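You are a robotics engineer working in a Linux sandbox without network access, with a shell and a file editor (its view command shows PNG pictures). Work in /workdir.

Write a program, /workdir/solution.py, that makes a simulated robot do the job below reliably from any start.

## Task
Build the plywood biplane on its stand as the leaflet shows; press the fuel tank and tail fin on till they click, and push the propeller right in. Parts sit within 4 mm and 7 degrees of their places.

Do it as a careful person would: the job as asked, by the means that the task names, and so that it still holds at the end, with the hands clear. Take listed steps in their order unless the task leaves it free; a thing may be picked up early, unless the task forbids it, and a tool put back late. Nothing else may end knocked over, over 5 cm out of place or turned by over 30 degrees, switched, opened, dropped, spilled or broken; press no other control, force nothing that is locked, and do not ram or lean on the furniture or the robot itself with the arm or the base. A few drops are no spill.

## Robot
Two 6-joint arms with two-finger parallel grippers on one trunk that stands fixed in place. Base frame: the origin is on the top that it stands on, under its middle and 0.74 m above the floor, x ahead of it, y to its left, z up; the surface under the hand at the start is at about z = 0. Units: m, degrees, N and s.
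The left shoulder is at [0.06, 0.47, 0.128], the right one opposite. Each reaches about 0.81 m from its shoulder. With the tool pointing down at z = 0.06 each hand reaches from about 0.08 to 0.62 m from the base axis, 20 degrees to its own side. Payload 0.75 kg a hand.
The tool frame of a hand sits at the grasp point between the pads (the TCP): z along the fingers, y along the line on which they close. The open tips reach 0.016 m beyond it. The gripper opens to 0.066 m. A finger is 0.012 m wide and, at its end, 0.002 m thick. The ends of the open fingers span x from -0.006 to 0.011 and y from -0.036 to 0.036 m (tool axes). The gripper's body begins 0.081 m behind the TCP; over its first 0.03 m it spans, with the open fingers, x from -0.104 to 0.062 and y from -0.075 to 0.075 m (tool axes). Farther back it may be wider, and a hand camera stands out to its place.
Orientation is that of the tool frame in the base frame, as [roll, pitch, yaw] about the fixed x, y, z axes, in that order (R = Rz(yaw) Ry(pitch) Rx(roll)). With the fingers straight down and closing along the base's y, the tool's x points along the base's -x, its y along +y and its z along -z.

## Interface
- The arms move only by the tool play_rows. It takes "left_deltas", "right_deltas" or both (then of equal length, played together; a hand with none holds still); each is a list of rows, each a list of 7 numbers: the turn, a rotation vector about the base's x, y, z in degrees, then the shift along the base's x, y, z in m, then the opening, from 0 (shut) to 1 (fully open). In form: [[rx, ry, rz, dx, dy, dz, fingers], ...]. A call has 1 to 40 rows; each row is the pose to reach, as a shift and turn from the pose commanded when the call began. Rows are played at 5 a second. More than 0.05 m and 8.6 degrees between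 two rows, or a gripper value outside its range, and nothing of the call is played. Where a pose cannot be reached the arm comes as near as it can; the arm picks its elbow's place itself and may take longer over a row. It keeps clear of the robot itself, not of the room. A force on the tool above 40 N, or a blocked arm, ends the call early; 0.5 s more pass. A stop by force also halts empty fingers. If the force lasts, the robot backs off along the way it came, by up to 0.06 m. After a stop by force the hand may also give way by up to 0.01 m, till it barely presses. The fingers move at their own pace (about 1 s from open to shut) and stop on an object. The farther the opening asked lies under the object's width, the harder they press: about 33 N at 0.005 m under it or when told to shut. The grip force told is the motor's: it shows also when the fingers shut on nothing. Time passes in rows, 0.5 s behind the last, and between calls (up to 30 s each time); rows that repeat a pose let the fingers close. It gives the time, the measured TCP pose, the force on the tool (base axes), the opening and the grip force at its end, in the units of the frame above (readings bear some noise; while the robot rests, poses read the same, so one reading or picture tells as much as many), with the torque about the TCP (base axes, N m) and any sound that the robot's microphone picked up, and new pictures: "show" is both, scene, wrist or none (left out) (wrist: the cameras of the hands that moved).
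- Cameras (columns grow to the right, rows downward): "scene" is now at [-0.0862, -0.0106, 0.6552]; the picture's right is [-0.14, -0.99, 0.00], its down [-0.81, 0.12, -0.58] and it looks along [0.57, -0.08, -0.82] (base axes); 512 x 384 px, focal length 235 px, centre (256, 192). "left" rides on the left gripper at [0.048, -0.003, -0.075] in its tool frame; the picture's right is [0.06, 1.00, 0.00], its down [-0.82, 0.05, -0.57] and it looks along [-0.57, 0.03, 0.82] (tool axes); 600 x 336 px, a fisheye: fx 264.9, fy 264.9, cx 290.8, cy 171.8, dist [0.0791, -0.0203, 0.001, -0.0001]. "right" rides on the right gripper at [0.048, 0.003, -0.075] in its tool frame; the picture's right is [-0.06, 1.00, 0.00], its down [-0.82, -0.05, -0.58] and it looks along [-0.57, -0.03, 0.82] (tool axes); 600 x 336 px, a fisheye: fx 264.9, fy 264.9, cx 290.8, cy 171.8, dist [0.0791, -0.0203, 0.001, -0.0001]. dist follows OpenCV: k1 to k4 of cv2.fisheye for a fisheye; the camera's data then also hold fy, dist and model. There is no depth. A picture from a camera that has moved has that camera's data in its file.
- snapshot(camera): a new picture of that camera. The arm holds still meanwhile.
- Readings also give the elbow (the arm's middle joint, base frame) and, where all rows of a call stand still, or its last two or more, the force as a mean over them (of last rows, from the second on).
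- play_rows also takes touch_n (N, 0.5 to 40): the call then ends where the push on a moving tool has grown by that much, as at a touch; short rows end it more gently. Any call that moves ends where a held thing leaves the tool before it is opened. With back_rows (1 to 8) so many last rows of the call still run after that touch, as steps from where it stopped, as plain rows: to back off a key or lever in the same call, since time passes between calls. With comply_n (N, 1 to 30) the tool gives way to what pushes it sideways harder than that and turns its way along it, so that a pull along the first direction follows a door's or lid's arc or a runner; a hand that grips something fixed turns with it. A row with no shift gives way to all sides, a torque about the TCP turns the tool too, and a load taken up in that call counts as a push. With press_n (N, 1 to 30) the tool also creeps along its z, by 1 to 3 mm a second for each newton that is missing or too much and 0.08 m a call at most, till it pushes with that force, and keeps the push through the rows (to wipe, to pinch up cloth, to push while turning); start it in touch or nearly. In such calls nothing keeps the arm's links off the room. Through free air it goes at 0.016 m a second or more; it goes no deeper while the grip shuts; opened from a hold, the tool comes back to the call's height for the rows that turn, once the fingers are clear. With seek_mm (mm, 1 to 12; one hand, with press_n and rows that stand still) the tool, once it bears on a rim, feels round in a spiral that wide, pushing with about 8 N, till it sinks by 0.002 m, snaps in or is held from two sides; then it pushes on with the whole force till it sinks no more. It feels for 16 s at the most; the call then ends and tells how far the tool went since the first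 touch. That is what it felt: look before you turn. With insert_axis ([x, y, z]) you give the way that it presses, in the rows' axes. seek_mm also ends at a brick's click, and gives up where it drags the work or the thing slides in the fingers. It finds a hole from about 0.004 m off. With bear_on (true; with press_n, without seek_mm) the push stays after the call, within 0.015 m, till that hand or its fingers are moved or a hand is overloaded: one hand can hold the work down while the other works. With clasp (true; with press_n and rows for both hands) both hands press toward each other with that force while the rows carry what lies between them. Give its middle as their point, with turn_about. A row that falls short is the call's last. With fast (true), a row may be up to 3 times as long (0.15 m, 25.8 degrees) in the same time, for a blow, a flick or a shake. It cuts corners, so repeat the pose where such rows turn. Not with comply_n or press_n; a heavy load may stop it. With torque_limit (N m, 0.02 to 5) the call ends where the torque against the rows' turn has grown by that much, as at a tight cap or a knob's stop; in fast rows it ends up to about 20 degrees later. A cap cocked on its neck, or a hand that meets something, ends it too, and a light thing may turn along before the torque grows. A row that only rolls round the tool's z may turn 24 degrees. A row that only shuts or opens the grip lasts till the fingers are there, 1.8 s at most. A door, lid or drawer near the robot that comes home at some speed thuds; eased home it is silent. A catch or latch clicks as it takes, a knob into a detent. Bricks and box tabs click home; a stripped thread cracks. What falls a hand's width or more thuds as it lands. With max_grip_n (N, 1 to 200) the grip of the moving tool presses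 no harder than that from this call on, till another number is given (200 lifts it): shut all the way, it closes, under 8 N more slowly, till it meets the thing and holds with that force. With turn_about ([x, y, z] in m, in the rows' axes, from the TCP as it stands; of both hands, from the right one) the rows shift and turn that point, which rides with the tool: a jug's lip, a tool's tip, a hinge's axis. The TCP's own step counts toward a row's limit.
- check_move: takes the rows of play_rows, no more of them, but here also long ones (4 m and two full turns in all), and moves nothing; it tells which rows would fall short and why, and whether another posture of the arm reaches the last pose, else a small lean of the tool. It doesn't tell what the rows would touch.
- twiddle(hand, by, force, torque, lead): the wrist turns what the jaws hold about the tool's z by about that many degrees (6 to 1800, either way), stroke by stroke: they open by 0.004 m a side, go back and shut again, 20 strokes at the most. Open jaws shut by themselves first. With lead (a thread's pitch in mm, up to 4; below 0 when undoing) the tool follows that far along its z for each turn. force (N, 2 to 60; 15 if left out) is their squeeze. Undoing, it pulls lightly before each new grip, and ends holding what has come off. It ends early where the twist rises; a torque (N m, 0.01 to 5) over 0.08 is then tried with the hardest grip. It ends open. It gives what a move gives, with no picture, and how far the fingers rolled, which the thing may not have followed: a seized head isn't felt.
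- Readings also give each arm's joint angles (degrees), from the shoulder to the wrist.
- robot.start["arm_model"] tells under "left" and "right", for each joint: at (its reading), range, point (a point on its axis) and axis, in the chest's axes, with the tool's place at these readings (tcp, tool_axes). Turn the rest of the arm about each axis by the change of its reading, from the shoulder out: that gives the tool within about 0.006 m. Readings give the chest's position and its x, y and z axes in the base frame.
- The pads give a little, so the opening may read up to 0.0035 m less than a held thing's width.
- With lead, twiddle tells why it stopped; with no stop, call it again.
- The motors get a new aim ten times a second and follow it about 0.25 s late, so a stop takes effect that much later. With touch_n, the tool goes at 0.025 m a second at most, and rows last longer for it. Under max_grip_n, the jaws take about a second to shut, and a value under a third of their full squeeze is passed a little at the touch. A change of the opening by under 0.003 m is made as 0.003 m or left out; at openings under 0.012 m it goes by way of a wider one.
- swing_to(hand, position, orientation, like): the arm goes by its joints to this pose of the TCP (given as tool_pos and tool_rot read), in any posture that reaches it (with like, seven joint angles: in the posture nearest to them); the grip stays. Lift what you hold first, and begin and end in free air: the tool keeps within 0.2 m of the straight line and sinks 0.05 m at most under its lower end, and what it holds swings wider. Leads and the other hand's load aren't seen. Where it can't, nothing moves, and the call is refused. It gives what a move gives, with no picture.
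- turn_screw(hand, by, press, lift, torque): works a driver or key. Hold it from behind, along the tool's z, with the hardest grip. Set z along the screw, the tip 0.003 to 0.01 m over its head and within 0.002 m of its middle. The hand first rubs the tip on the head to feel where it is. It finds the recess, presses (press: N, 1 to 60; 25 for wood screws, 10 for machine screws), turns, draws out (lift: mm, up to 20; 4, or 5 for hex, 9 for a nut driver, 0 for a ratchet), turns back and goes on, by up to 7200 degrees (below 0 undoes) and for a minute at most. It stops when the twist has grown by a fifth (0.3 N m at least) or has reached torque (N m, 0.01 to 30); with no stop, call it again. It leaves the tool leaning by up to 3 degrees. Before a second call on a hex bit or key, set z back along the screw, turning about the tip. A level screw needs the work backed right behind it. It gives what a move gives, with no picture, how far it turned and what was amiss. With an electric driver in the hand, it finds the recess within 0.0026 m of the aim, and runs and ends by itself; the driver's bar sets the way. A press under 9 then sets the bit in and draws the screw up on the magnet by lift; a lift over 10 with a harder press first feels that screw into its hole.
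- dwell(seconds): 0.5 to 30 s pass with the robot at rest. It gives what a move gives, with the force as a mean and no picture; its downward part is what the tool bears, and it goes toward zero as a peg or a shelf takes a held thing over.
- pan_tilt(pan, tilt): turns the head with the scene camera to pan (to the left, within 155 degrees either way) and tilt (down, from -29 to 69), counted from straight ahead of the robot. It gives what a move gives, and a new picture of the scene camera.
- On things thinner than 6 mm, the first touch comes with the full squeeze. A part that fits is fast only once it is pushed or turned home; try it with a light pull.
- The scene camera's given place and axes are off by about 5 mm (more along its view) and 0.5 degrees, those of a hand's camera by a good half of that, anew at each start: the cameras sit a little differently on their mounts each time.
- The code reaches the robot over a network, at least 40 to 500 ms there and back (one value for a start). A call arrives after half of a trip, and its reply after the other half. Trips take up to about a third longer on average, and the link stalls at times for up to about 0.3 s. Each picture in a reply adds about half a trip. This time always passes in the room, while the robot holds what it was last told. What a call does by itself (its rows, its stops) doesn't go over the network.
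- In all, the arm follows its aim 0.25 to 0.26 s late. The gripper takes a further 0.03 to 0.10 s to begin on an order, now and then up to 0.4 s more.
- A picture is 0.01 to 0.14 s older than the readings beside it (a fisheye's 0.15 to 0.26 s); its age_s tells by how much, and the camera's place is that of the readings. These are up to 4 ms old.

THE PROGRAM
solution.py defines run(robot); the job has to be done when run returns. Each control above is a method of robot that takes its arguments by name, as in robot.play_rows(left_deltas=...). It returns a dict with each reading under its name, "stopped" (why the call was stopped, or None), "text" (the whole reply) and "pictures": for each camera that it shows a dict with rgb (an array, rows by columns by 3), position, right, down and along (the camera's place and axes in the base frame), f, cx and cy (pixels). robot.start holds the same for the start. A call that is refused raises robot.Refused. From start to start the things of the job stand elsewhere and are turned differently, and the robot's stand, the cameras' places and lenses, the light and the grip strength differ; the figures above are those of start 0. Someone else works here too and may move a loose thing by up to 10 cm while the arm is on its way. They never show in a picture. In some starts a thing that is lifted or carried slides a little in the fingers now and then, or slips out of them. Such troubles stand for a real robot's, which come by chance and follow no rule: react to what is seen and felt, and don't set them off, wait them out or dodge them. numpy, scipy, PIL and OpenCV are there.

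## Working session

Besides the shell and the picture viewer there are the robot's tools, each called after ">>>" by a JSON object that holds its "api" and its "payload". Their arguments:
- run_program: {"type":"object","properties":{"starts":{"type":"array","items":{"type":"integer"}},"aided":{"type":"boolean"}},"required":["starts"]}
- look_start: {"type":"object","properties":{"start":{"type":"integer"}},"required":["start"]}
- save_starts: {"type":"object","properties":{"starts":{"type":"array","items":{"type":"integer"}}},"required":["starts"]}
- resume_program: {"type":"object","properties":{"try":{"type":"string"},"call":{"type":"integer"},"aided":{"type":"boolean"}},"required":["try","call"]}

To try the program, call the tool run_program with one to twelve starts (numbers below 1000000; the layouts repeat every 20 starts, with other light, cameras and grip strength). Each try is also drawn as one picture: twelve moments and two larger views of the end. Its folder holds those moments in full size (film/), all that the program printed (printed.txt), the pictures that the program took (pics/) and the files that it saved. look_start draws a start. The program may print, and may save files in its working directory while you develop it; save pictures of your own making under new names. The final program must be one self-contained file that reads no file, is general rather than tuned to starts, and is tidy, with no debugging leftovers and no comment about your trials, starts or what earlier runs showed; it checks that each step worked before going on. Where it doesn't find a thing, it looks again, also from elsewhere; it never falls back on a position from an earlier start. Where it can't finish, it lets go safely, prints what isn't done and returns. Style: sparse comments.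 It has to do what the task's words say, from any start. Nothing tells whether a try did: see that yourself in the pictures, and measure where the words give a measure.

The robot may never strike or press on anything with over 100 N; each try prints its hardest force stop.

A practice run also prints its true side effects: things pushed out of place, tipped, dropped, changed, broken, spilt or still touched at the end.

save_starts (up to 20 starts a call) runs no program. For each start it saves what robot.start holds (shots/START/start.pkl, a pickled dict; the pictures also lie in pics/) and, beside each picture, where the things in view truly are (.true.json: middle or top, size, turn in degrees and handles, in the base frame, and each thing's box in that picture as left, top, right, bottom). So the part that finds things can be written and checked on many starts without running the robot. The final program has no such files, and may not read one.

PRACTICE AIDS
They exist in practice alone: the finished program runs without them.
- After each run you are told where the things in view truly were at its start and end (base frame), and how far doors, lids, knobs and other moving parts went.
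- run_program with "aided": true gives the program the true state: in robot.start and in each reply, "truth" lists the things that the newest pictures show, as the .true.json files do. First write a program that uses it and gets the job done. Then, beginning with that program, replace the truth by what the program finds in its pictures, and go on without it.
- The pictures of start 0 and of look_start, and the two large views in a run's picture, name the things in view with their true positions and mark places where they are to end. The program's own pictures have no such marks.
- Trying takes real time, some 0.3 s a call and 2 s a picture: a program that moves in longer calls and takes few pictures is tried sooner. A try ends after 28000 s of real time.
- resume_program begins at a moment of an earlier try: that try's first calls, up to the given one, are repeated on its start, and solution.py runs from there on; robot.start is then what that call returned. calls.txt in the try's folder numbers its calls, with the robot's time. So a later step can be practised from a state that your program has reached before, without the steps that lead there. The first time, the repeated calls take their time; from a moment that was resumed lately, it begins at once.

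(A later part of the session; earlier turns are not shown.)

View /workdir/tmp/o.png

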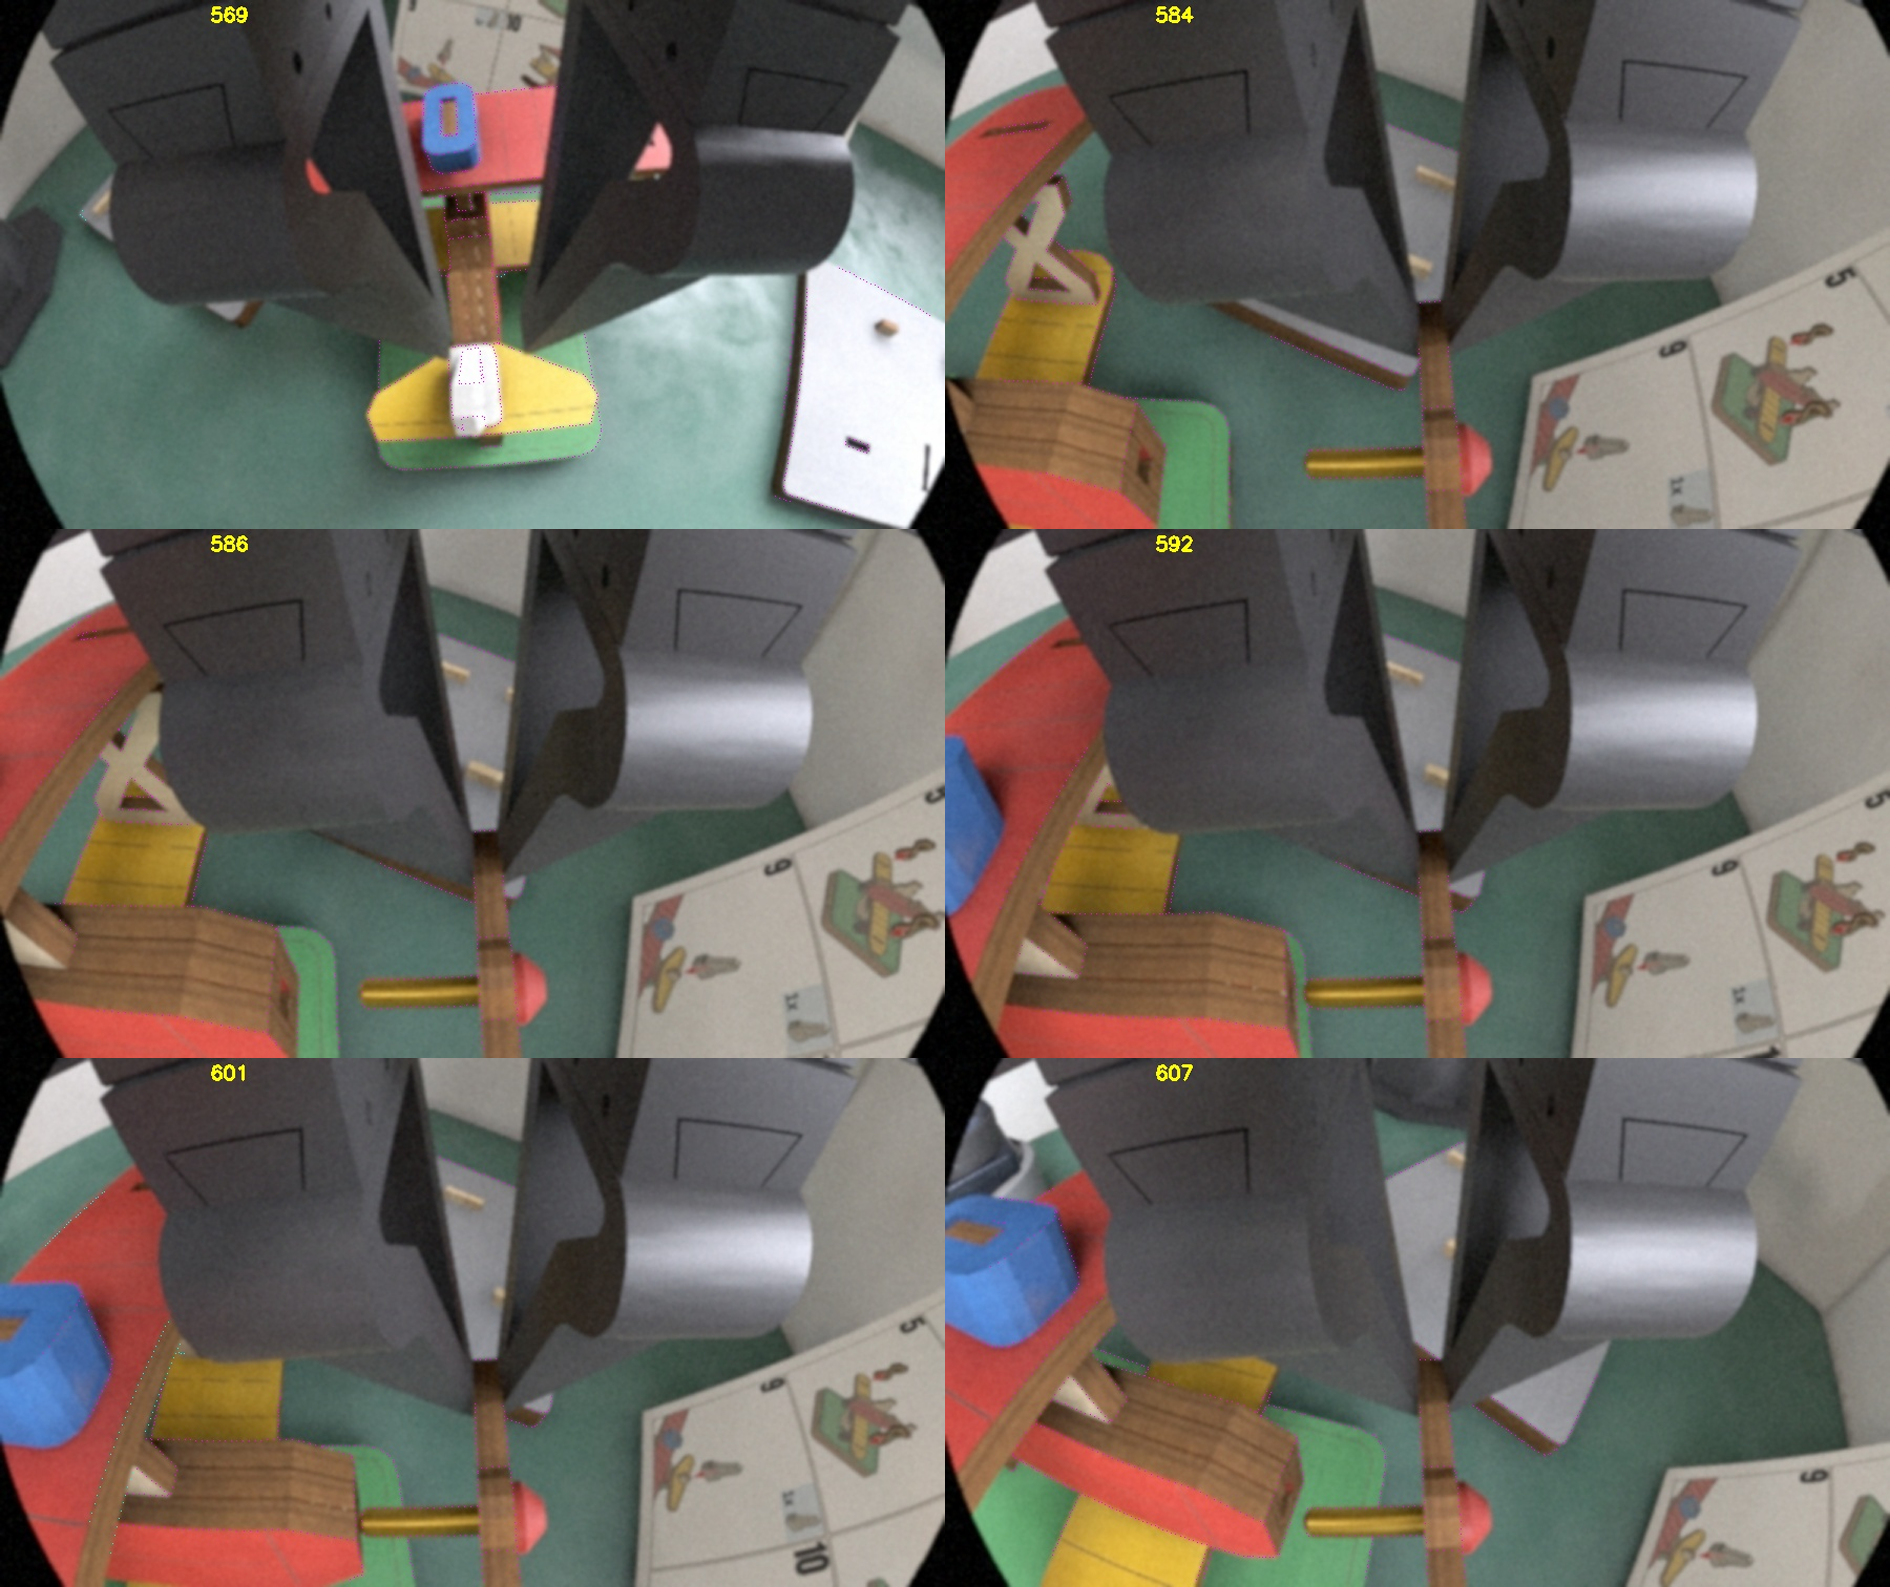

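```bash
cd /workdir; wc -l src/*.py; cat src/i_job.py
```

```text
   136 src/a_kin.py
   160 src/b_geo.py
    80 src/c_parts.py
   353 src/d_world.py
    52 src/e_arm.py
   253 src/f_rig.py
   261 src/g_plan.py
   358 src/h_find.py
   621 src/i_job.py
  2274 total
from h_find import *
# ---------------------------------------------------------------- the job

LOOSENESS = spread(np.array([.2, .2, .3]), np.array([.5, 1.1, .6]))


class Fitting:
    """Joins a held part to its bearer: one corner of the joint goes in first and feels for the walls.

    A stage is the corner's place (x, y and height in mm from the joint's entry), the tilt and the push (N).
    """

    def __init__(self, job, arm, thing, corner):
        self.job, self.rig, self.arm, self.thing, self.part, self.corner = job, job.rig, arm, thing, PARTS[thing.name], corner
        self.axes, self.tip = self.part.mouth[:3, :3], apply(self.part.mouth, np.r_[corner * self.part.size / 2, 0])
        self.inward, self.depth = corner * (1 if self.part.male else -1), self.part.depth / MM
        self.stage, self.entered, self.fixed, self.grasp = np.r_[self.place(), 0, 0, 0, 0], False, None, thing.T
        # The stand slides under a firm push from the front, and the lower wing dips under a strut.
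        self.firmness, self.give = (.35, 20 * DEG) if thing is job.propeller else (1, 10 * DEG)
        self.lean, self.dip = (1.25 if corner[0] * thing.place[0, 3] > 0 else .8, 1.5) if thing in job.struts else (1, 0)

    def tool(self, stage):
        goal = self.job.goal(self.thing, self.entered) if self.fixed is None else self.fixed
        shift = self.axes @ (stage[:3] * MM + self.part.depth * Z)
        return goal @ pose(p=shift) @ tilted(self.part, self.corner, stage[3] * self.lean) @ inv(self.thing.T)

    def place(self):
        return ((apply(inv(self.job.goal(self.thing)) @ self.thing.pose(), self.tip) - self.tip) @ self.axes - self.part.depth * Z) / MM

    def go(self, place, tilt, push=(0, 0, 0), rows=8, tail=4):
        stage = np.r_[place, tilt, push]
        stages = np.linspace(self.stage, stage, rows + 1)[1:]
        pushes = self.firmness * stages[:, 4:] @ (self.job.goal(self.thing)[:3, :3] @ self.axes).T
        self.rig.follow(self.arm, [self.tool(s) for s in stages], apply(self.thing.T, self.tip), pushes, tail)
        self.stage = stage

    def push(self, force, rows=8, tail=4):
        self.go([0, 0, -self.depth], 0, -force * Z, rows, tail)

    def look(self, touched=True):
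        bearer = self.job.bearer(self.thing)
        self.job.watch(self.arm, self.thing, touched, bearer)
        fits = [t.fit for t in [self.job.stand] + self.job.done if t.fit]
        if not bearer.seen and sum((fit.support - .5) * fit.count for fit in fits) <= 0:
            raise Trouble('the %s is not where it should be' % bearer.name)
        if norm(between(self.grasp, self.thing.T)[3:]) > self.give:
            raise Trouble('the %s has turned in the fingers' % self.thing.name)
        return self.place()

    def astray(self):
        """Whether the propeller's shaft is beside the hole, where it would prise the nose up."""
        return self.thing is self.job.propeller and abs(self.place()[:2]).max() > 3.5

    def hover(self):
        rig, arm, aside = self.rig, self.arm, -2.6 * self.inward
        self.stage = np.r_[aside, 14, 1, 0, 0, 0]
        if norm(self.place()) > 40:
            rig.travel(arm, self.tool(self.stage + [0, 0, 20, 0, 0, 0, 0]))
            self.look(False)
        rig.glide(arm, self.tool(self.stage), tail=4)
        self.look(False)
        self.stage[2] = 4
        for _ in range(3):
            rig.settle(arm, self.tool(self.stage), MM, apply(self.thing.T, self.tip), 1)
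            if abs(self.look(False)[:2] - aside).max() < 1.3:
                break

    def enter(self):
        self.hover()
        if self.dip:
            self.fixed = self.job.goal(self.thing)
        self.go(np.r_[self.stage[:2], -.5 - self.dip], 1, -2 * Z)
        beyond, (likely, sure) = np.full(2, .6), (2, 2) if self.thing is self.job.propeller else (2.3, 3.4)
        for rows in (12, 6, 6, 6):
            self.go(np.r_[beyond * self.inward, -1 - self.dip], 1, np.r_[.2 * self.inward, -2], rows)
            place = self.look()
            short = -place[:2] * self.inward
            if -place[2] > (likely if short.max() < .7 else sure) or short.min() < -2:
                break
            beyond += np.clip(short + .8, 0, 2)
        self.stage[:3], self.fixed = place, None
        return -place[2] > (0 if abs(place[:2]).max() < 1.15 else likely - .1) and not self.astray()

    def slide(self):
        x, y, z = self.stage[:3]
        self.go([x / 2, y / 2, z - .5], 0, np.r_[.1 * self.inward, -2], rows=10)
        height = self.look()[2] + self.depth
        self.entered = True
        if self.thing is self.job.upper_wing and height < self.depth - 1:
            # Lifted clear, the struts stand upright again.
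            self.go([0, 0, 10 - self.depth], 0, rows=5, tail=8)
            self.look()
            self.go([0, 0, 5 - self.depth], 0, -Z, rows=6, tail=6)
            return self.look()[2] + self.depth < 9
        for force in (2.5,) if self.dip else (2.5, 4, 6):
            if height < (3.3 if self.thing.name in SNAPPING else 1) or height > self.depth - 1 or self.astray():
                break
            self.stage[2] = height - self.depth
            self.push(force, 6 + int(height), 6)
            height = self.look()[2] + self.depth
        return height < min(4, self.depth / 2)

    def withdraw(self):
        """Draws the part out; if its bearer comes along, puts both back."""
        self.go([0, 0, 10], 0, rows=10 - int(self.place()[2]) // 2)
        if self.look()[2] > .7:
            return True
        self.entered = True
        self.push(2.5, 20, 6)
        return False

    def finish(self):
        job, thing = self.job, self.thing
        if thing.name in SNAPPING and self.place()[2] + self.depth < 5:
            for force in (11, 17):
                if not job.clicked(thing):
                    self.push(force)
            self.push(1)
        if thing is job.propeller:
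            self.push(2.5)
        else:
            self.rig.glide(self.arm, self.arm.pose(), tail=6)
        job.leave(thing)
        job.release(self.arm)
        job.watch(self.arm, thing, True, job.bearer(thing))


class Job(Finder):
    def __init__(self, robot):
        super().__init__(Rig(robot))
        self.stand, self.done, self.tried, self.attempt = self.furniture['stand'], [], [], 0
        _, self.lower_wing, self.fuselage, *self.struts, self.upper_wing, self.tank, _, self.fin, self.propeller = self.parts
        self.stand.place = pose()
        for thing in self.parts:
            thing.place, thing.clicks, thing.stuck = PARTS[thing.name].place.copy(), np.inf, False
        self.struts[1].place[0, 3] *= -1

    def bearer(self, thing):
        return next(t for t in [self.stand] + self.parts if t.name == PARTS[thing.name].on)

    def goal(self, thing, upright=False):
        """Where a part belongs: on its bearer as that stands, or as it would stand if nothing tilted it."""
        bearer = self.lower_wing if upright and thing is self.upper_wing else self.bearer(thing)
        T = bearer.pose()
        if upright and bearer is not self.stand:
            mouth = PARTS[bearer.name].mouth
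            G = self.goal(bearer, True) @ mouth
            T = G @ pose(rz(rotvec((inv(G) @ T @ mouth)[:3, :3])[2])) @ inv(mouth)
        return T @ inv(bearer.place) @ thing.place

    def planner(self, thing):
        return Planner(self.rig, thing, self.goal(thing))

    def foresee(self, thing, shift=0 * Z):
        """A planner for the time when the parts before this one are in their places."""
        k, S = self.parts.index(thing), shifted(self.stand.pose(), shift)
        obstacles = self.world.bodies(*self.parts[:k + 1], *self.rig.arms) + [(p.shape, S @ p.place) for p in self.parts[:k]]
        return Planner(self.rig, thing, S @ thing.place, obstacles)

    def misfit(self, thing):
        """How far a part's joint is aside, short of home and turned; the propeller's spin is told apart."""
        mouth = PARTS[thing.name].mouth
        d = between(pose(), inv(self.goal(thing) @ mouth) @ thing.pose() @ mouth)
        return norm(d[:2]), d[2], norm(d[3:5] if thing is self.propeller else d[3:]), abs(d[5])

    def joined(self, thing):
        aside, short, turned, _ = self.misfit(thing)
        return aside < 4 * MM and -4 * MM < short < PARTS[thing.name].depth - MM and turned < 12 * DEG

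    def home(self, thing, tolerance, angle=5 * DEG):
        return thing.seen and self.joined(thing) and self.misfit(thing)[1] < tolerance and self.misfit(thing)[2] < angle

    def clicked(self, thing):
        return thing.name in SNAPPING and self.rig.clicks > thing.clicks

    def shaken(self):
        self.stand.loosen(spread(np.array([1, 1, .01]), np.array([.02, .02, .5])))
        for thing in self.done:
            thing.relax(inv(thing.parent.place) @ thing.place, LOOSENESS, .7)

    def watch(self, arm, thing, touched=False, *others):
        """Looks at a part in the hand, or about to be, and at the model."""
        if touched:
            self.shaken()
        if thing is arm.held:
            if arm.empty():
                raise Trouble('the %s has slipped out' % thing.name)
            thing.loosen(spread(.3, .6) if touched else spread(.1, .2), arm.pose() @ pose(p=PAD))
        self.rig.look(arm, thing, self.stand, *others)
        if not thing.seen:
            raise Trouble('the %s is not where it should be' % thing.name)

    # ------------------------------------------------------------ handling

    @staticmethod
    def hold(arm):
        """The grip that a hand truly has."""
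        return Grip(inv(arm.held.T), arm.grip.width, arm.grip.cost)

    def reach(self, arm, thing, grip, where):
        """Puts the open fingers round a part; where() gives its pose as each look corrects it."""
        rig = self.rig
        self.tried.append((arm, grip))
        if thing.parent not in rig.arms:
            rig.park(rig.other(arm))
        rig.fingers(arm, grip.opening)
        rig.travel(arm, backed(where() @ grip.T, .05))
        self.watch(arm, thing)
        rig.glide(arm, backed(where() @ grip.T, .024), tail=4)
        self.watch(arm, thing)
        rig.settle(arm, where() @ grip.T if thing.parent else grounded(thing.name, where(), grip, 0), 1.2 * MM, tries=2)

    def take(self, arm, thing, grip):
        self.reach(arm, thing, grip, thing.pose)
        self.rig.fingers(arm, 0)
        if abs(arm.width + 1.5 * MM - grip.width) > (3.5 + grip.askew / 4) * MM:
            thing.found = thing.parent is not None or self.attempt % 2 == 0
            raise Trouble('the fingers did not close on the %s' % thing.name)
        thing.attach(arm)
        thing.loosen(*thing.doubt())
        thing.loosen(spread(1.5, 2 + X * grip.askew * .6), arm.pose() @ pose(p=PAD))
        arm.held, arm.grip, thing.stuck = thing, grip, False
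        self.world.constrain(about(-apply(thing.pose() @ grip.T, PAD))[:3].T.dot(arm.pose()[:3, 1])[None] @ (thing.jacobian() - arm.jacobian()),
                             -apply(thing.T @ grip.T, PAD)[1:2], np.eye(1) * (.4 * MM) ** 2)

    def choose(self, thing, to_fit=True):
        """The arm and grip to pick a part up with. One that lies in a corner, or is missed again and again, is dragged out first."""
        if thing.parent is None and self.attempt % 4 == 3:
            self.drag(thing)
        for tight in (False, False, True):
            planner = self.planner(thing)
            picks = planner.picks(tight, self.tried)
            if picks:
                plan = to_fit and planner.plan(picks)[1]
                return plan[0][:2] if plan else picks[0][1:]
            if not tight and thing.parent is None:
                self.drag(thing)
        raise Trouble('no way to pick the %s up' % thing.name)

    def drag(self, thing):
        """Pinches a loose part anyhow and slides it to where there is more room round it, if there is such a place."""
        rig, T, centre, planner = self.rig, thing.pose(), thing.centre(), self.planner(thing)
        others = planner.obstacles + FIXTURES

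        def room(way, limit, bodies=others + GUARDS):
            return gap([(thing.shape, shifted(T, way))], bodies, limit)

        def cramp(way):
            return .15 * norm(way) - min(3 * room(way, .04), room(way + .06 * Z, .1), room(way + .12 * Z, .1))

        ways = [0 * Z] + [rz(angle * DEG) @ X * length for angle in range(0, 360, 20) for length in (.02, .05, .08)]
        pinches = planner.pinches()
        for way in itertools.takewhile(np.any, sorted(ways, key=cramp)):
            if min(room(w, .004, others) for w in np.linspace(0, way, 10)) < room(0 * Z, .004, others) - .5 * MM:
                continue
            for arm, grip in pinches:
                path = [shifted(T @ grip.T, w + 2 * MM * Z) for w in np.linspace(0, way, 6)]
                if strain(arm, path) < np.inf and planner.cramp(arm, path, grip.opening, MM) < np.inf:
                    self.reach(arm, thing, grip, thing.pose)
                    rig.fingers(arm, 0)
                    thing.found = False
                    rig.glide(arm, shifted(arm.pose(), way + 2 * MM * Z))
                    self.release(arm)
                    return self.search_at(thing, centre + way, []) or self.search(thing)

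    def pick(self, thing, to_fit=True):
        arm, grip = self.choose(thing, to_fit)
        self.take(arm, thing, grip)
        self.retreat(arm)
        self.watch(arm, thing)

    def release(self, arm):
        arm.held = None
        self.rig.fingers(arm, arm.width + 13 * MM)
        self.rig.glide(arm, backed(arm.pose(), .04))

    def retreat(self, arm):
        """Draws a hand, with what it holds, back from what is near."""
        rig, thing = self.rig, arm.held
        if thing:
            aside, short, *_ = self.misfit(thing)
            way = self.goal(thing)[:3, :3] @ PARTS[thing.name].out if aside < .015 and abs(short) < .03 else Z
            return rig.glide(arm, shifted(arm.pose(), .04 * way))
        if arm.opening == 0 and arm.width > 2 * MM:
            rig.fingers(arm, arm.width + 13 * MM)
        if rig.room(arm, arm.q + arm.bias, self.world.bodies(arm), .02) < .015:
            rig.glide(arm, backed(arm.pose(), .04))

    def leave(self, thing):
        """Notes that a part is left on its joint, down which it may slide."""
        short, part = self.misfit(thing)[1], PARTS[thing.name]
        thing.attach(self.bearer(thing))
        thing.T = shifted(thing.T, -max(short, 0) / 2 * part.out * part.out[2] - min(short, 0) * part.out)
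        thing.loosen(spread(.4 + Z * (1 + abs(short) / MM / 2), 1.5 + Z * 5 * (thing is self.propeller)), thing.pose() @ part.mouth)

    def put_down(self, arm):
        """Lays a held part on a free spot of the table, turned so that it can be fitted from there."""
< truncated lines 309-315 >
... (T @ inv(thing.T))[2, 2] + crowding + 2 * norm(between(thing.pose(), T)[:3])

        def free(T, margin):
            return (effort(T) < np.inf and gap([(thing.shape, T)], others + FIXTURES, margin) >= margin
                    and rig.room(arm, ik(arm.side, T @ inv(thing.T)), others, .002, arm.width + .013) > 0)

        def prospect(T):
            planner.start = T
            return min(planner.plan(planner.picks(False))[0], 20)

        for margin in (.04, .015):
            for up, yaw in itertools.product([*rests(thing.name), R[2]], range(0, 360, 30)) if not options else ():
                level = rz(yaw * DEG) @ upright(R @ up) @ R
                heights = thing.shape.corners @ level[2]
                risk = 100 * np.ptp(heights) + 20 * (np.ptp(heights) > .04 or all(up @ rest < .99 for rest in rests(thing.name)))
                spots = [pose(level, (x, y, 2 * MM - heights.min())) for x in np.arange(.12, .46, .055) for y in np.arange(-.33, .34, .055)]
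                options += [(effort(T) + risk, T) for T in itertools.islice((T for T in sorted(spots, key=effort) if free(T, margin)), 1)]
        if not options:
            raise Trouble('no place to lay the %s down' % thing.name)
        T = min(sorted(options, key=lambda o: o[0])[:10], key=lambda o: o[0] + prospect(o[1]))[1] @ inv(thing.T)
        rig.travel(arm, shifted(T, .03 * Z))
        rig.glide(arm, T, tail=6)
        thing.attach(None)
        thing.loosen(spread(3, 5))
        self.release(arm)

    def move_aside(self, thing):
        if thing.parent not in self.rig.arms:
            self.locate(thing)
            self.pick(thing, False)
        self.put_down(thing.parent)
        self.locate(thing)

    def make_room(self, margin):
        """Moves loose parts aside that the growing model would put out of reach if it came nearer by the margin."""
        for thing in self.parts[len(self.done) + 1:]:
            way = (thing.centre() - self.stand.centre()) * [1, 1, 0]
            if thing.found and thing.parent is None and norm(way) < .25 and not self.foresee(thing, margin * unit(way)).picks(False):
                self.venture(self.move_aside, thing)

    def fetch(self, thing):
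        """Gets a part into the hand that can fit it."""
        rig = self.rig
        for _ in range(5):
            if thing.parent not in rig.arms:
                self.pick(thing)
            giver = thing.parent
            plan = self.planner(thing).plan([(0, giver, self.hold(giver))])[1]
            if not plan:
                self.move_aside(thing)
            elif len(plan) == 1:
                return giver
            else:
                arm, grip, meeting = plan[1]
                rig.travel(giver, meeting @ inv(thing.T))
                self.watch(giver, thing)
                self.take(arm, thing, grip)
                rig.glide(giver, giver.pose(), tail=6)
                self.release(giver)
                rig.park(giver)
                self.watch(arm, thing)
        raise Trouble('no grip to fit the %s with' % thing.name)

    # ------------------------------------------------------------ building

    def seat(self, arm, thing):
        thing.attach(arm, inv(self.planner(thing).best_seating(arm, self.hold(arm))[1]))
        for k in range(5):
            corners = self.planner(thing).corners(arm, self.hold(arm), self.goal(thing))
            if not corners:
                break
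            fitting = Fitting(self, arm, thing, corners[k % len(corners)][1])
            if fitting.enter() and fitting.slide() or not fitting.withdraw():
                return fitting.finish()
        raise Trouble('the %s does not go on' % thing.name)

    def poking(self, point, axes, width):
        """An arm, and a pose in which its fingertips, open along one of the axes, can press down on a point."""
        options, obstacles = [], self.world.bodies(*self.rig.arms)
        for arm, axis, sign, lean in itertools.product(self.rig.arms, axes, (1, -1), range(-45, 46, 15)):
            approach = turn(axis * lean * DEG) @ -Z
            R = np.c_[np.cross(axis * sign, approach), axis * sign, approach]
            tip = np.array([4 - 4.9 * np.sign(round(R[2, 0], 2)), 0, 16]) * MM
            T = pose(R, point - R @ tip)
            options.append((strain(arm, [T, shifted(T, .03 * Z)]) + abs(lean) / 15, arm, T, tip))
        for cost, arm, T, tip in sorted(options, key=lambda o: o[0]):
            if cost < np.inf and all(self.rig.room(arm, ik(arm.side, shifted(T, up * Z)), obstacles, .004, width) > .002 for up in (.004, .03)):
                return arm, T, tip
        return None, None, None

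    def approach(self, arm, thing, target, tip, width):
        """Brings the fingertips to rest just above their target on a part."""
        rig = self.rig
        rig.park(rig.other(arm))
        rig.travel(arm, target(.03))
        self.watch(arm, thing, True)
        rig.fingers(arm, width)
        rig.glide(arm, target(.008), tail=4)
        rig.look(arm, thing)
        rig.settle(arm, target(.003), MM, tip, 2)

    def press(self, thing, forces):
        """Presses a part down with the fingertips, harder each time, till it clicks."""
        rig, (point, axes, width) = self.rig, PARTS[thing.name].spot
        point, width = np.array(point) * MM, width * MM
        arm, T, tip = self.poking(apply(thing.pose(), point), [self.stand.pose()[:3, :3] @ axis for axis in axes], width)

        def target(height=0.):
            return shifted(T, apply(thing.pose(), point) - apply(T, tip) + height * Z)

        if not arm:
            raise Trouble('no way to press on the %s' % thing.name)
        self.approach(arm, thing, target, tip, width)
        for before, force in zip([0, *forces], forces):
            rig.follow(arm, [target()] * 8, tip, np.outer(np.linspace(before, force, 8), -Z), 4)
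            if self.clicked(thing):
                break
        rig.follow(arm, [target()] * 8, tip, np.outer(np.linspace(force, 0, 8), -Z), 0)
        rig.glide(arm, target(.03))
        self.shaken()
        self.leave(thing)
        self.inspect(thing, self.bearer(thing))

    def bed_down(self, thing):
        if not self.home(thing, 1.5 * MM):
            self.inspect(thing, self.bearer(thing))
        if thing.seen and self.joined(thing) and not self.home(thing, 1.5 * MM):
            self.press(thing, (6,))
        return self.home(thing, 2.3 * MM)

    def snap_on(self, thing):
        for forces in ((12, 19, 26), (22, 27)):
            if not self.clicked(thing) and thing.seen and self.joined(thing):
                self.press(thing, forces)
        return self.clicked(thing) or self.home(thing, MM)

    def push_in(self, thing):
        """Grips the propeller again where it sits till it is level and right in."""
        for tries_left in (2, 1, 0):
            self.inspect(thing, self.fuselage, side=-self.stand.pose()[:3, 1])
            if not (tries_left and thing.seen and self.joined(thing)) or self.home(thing, 1.2 * MM) and self.misfit(thing)[3] < 5 * DEG:
                return self.home(thing, 2.3 * MM, 7 * DEG)
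            arm, grip = self.choose(thing)
            self.take(arm, thing, grip)
            self.watch(arm, thing, True, self.fuselage)
            fitting = Fitting(self, arm, thing, CORNERS[0])
            self.rig.glide(arm, fitting.tool(fitting.stage), speed=.008)
            fitting.push(2.5)
            fitting.look()
            fitting.finish()

    def fit(self, thing):
        if thing.parent in self.rig.arms:
            self.regain(thing)
        if not self.clicked(thing):
            if thing.parent not in self.rig.arms:
                self.locate(thing)
            if thing.parent is not self.bearer(thing) or thing.stuck or not self.joined(thing):
                self.seat(self.fetch(thing), thing)
        if not (self.snap_on if thing.name in SNAPPING else self.push_in if thing is self.propeller else self.bed_down)(thing):
            thing.stuck = True
            raise Trouble('the %s is not home' % thing.name)
        thing.relax(inv(thing.parent.place) @ thing.place, LOOSENESS, .5)
        self.done.append(thing)

    def level(self, fuselage):
        """Presses the fuselage down if a strut has tipped the wing under it."""
        if abs((inv(self.stand.pose()) @ self.lower_wing.pose())[2, 0]) > np.sin(2.5 * DEG):
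            self.press(fuselage, (6,))

    def offset(self, thing):
        """How far the middle of a part is from its place, in the stand's axes."""
        return apply(inv(self.stand.pose()) @ thing.pose(), thing.shape.mid) - apply(thing.place, thing.shape.mid)

    def centre_tail(self):
        """Nearly shuts the fingers round the fin's place."""
        picks = [p for p in self.planner(self.fin).picks(False, self.tried) if p[2].width < 7 * MM]
        for _, arm, grip in picks[:1]:
            self.reach(arm, self.fin, grip, lambda: self.stand.pose() @ self.fin.place)
            self.rig.fingers(arm, grip.width + 1.2 * MM)
            self.release(arm)

    def reseat(self):
        """Lifts the model by its tank till the struts stand free, and lowers it squarely."""
        rig, tank = self.rig, self.tank
        arm, grip = self.choose(tank, False)
        self.reach(arm, tank, grip, tank.pose)
        rig.fingers(arm, 0)
        T = self.stand.pose() @ tank.place @ inv(tank.pose()) @ arm.pose()
        rig.glide(arm, shifted(T, 8.5 * MM * Z), speed=.005, tail=10)
        rig.follow(arm, [shifted(T, h * MM * Z) for h in np.linspace(8, 0, 20)], pushes=np.outer(np.geomspace(.3, 3, 20), -Z))
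        rig.glide(arm, arm.pose(), tail=6)
        self.release(arm)
        for thing in self.done:
            thing.relax(inv(thing.parent.place) @ thing.place, 2 * LOOSENESS, .3)

    def true_up(self, fuselage):
        """Sets the model square on its stand where the play of the joints has added up."""
        for tries_left in (5, 4, 3, 2, 1, 0):
            self.shaken()
            fuselage.loosen(spread(.5, 1))
            visited = []
            for _ in range(2):
                self.inspect(self.stand, fuselage, self.upper_wing, distance=.26, visited=visited)
            if tries_left and max(norm(self.offset(self.tank)), *(abs(self.offset(t)[2]) for t in self.done)) > 2 * MM:
                self.reseat()
            elif tries_left and abs(self.offset(self.fin)[0]) > 2.2 * MM:
                self.centre_tail()
            else:
                break

    def audit(self, thing):
        """Strikes a fitted part off the list if no look finds it in its place."""
        visited = []
        while not (self.home(thing, 3 * MM, 7 * DEG) and thing.fit.support > .6):
            if len(visited) == 3:
                return self.done.remove(thing)
            self.inspect(thing, self.bearer(thing), visited=visited)

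    def build(self):
        for _ in range(2 * len(self.parts)):
            thing = next((t for t in self.parts if t not in self.done), None)
            if thing is None:
                break
            if thing in self.struts and self.upper_wing in self.done:
                self.done.remove(self.upper_wing)
                self.persist(self.move_aside, self.upper_wing)
            if thing in (self.lower_wing, self.upper_wing):
                self.make_room(.015 * (thing is self.lower_wing))
            thing.clicks = self.rig.clicks
            self.persist(self.fit, thing)
            if thing in self.struts:
                self.venture(self.level, self.fuselage)
            if thing in (*self.struts, self.upper_wing):
                for strut in [t for t in self.struts if t in self.done]:
                    self.persist(self.audit, strut)
        if len(self.done) == len(self.parts):
            self.venture(self.true_up, self.fuselage)
        for thing in self.done[::-1]:
            self.persist(self.audit, thing)

    # ------------------------------------------------------------ mishaps

    def persist(self, action, thing, attempts=10):
        self.tried = []
        for self.attempt in range(attempts):
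            try:
                if self.attempt:
                    self.recover(thing)
                return action(thing)
            except (Trouble, self.rig.robot.Refused, ValueError, cv2.error) as trouble:
                print(trouble)
        raise Trouble('giving up on the %s' % thing.name)

    def venture(self, action, thing):
        """Tries a step that the job may do without."""
        try:
            self.persist(action, thing, 4)
        except Trouble:
            self.persist(self.let_go, thing)

    def recover(self, thing):
        """Finds out what the hands still hold, and gets them clear."""
        rig = self.rig
        rig.call('dwell', seconds=1)
        for name in HOLDERS:
            self.furniture[name].loosen(*self.furniture[name].doubt())
        holders = [arm for arm in rig.arms if arm.held and not arm.empty() and not self.clicked(thing)]
        for arm in rig.arms:
            arm.held = thing if arm in holders and (arm is thing.parent or thing.parent not in holders) else None
            if arm.held and arm is not thing.parent:
                thing.attach(arm)
        if thing.parent in rig.arms and not holders:
            if self.joined(thing) or self.clicked(thing):
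                self.leave(thing)
            else:
                thing.attach(None)
                thing.found = False
        for arm in sorted(rig.arms, key=lambda arm: arm.held is not None):
            if arm.held is None or rig.room(arm, arm.q + arm.bias, self.world.bodies(arm, thing), .03, load=(thing.shape, thing.T)) < .03:
                self.retreat(arm)
        if holders:
            self.look_over()

    def regain(self, thing):
        """Sees how a part lies in the hand; if that fails, or after several mishaps, lays it down."""
        arm = thing.parent
        thing.loosen(*thing.doubt())
        self.rig.look(arm, thing)
        if self.attempt % 3 == 0 or not thing.seen:
            self.put_down(arm)

    def let_go(self, thing):
        if not self.attempt:
            self.recover(thing)
        if thing.parent in self.rig.arms:
            self.put_down(thing.parent)

    def wind_up(self):
        """Lays down what is still held and takes the hands away."""
        for thing in self.parts:
            if thing.parent in self.rig.arms:
                with contextlib.suppress(Trouble):
                    self.persist(self.let_go, thing, 3)
        with contextlib.suppress(Trouble):
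            self.persist(lambda _: self.clear_view(), self.propeller, 3)


def run(robot):
    job = Job(robot)
    try:
        job.persist(lambda _: job.survey(), job.parts[0], 3)
        job.build()
    except Trouble as trouble:
        print(trouble)
    job.wind_up()
    missing = [thing.name for thing in job.parts if thing not in job.done or norm(job.offset(thing)) > 4 * MM]
    print('Not done: ' + ', '.join(missing) if missing else 'The biplane is built.')
```

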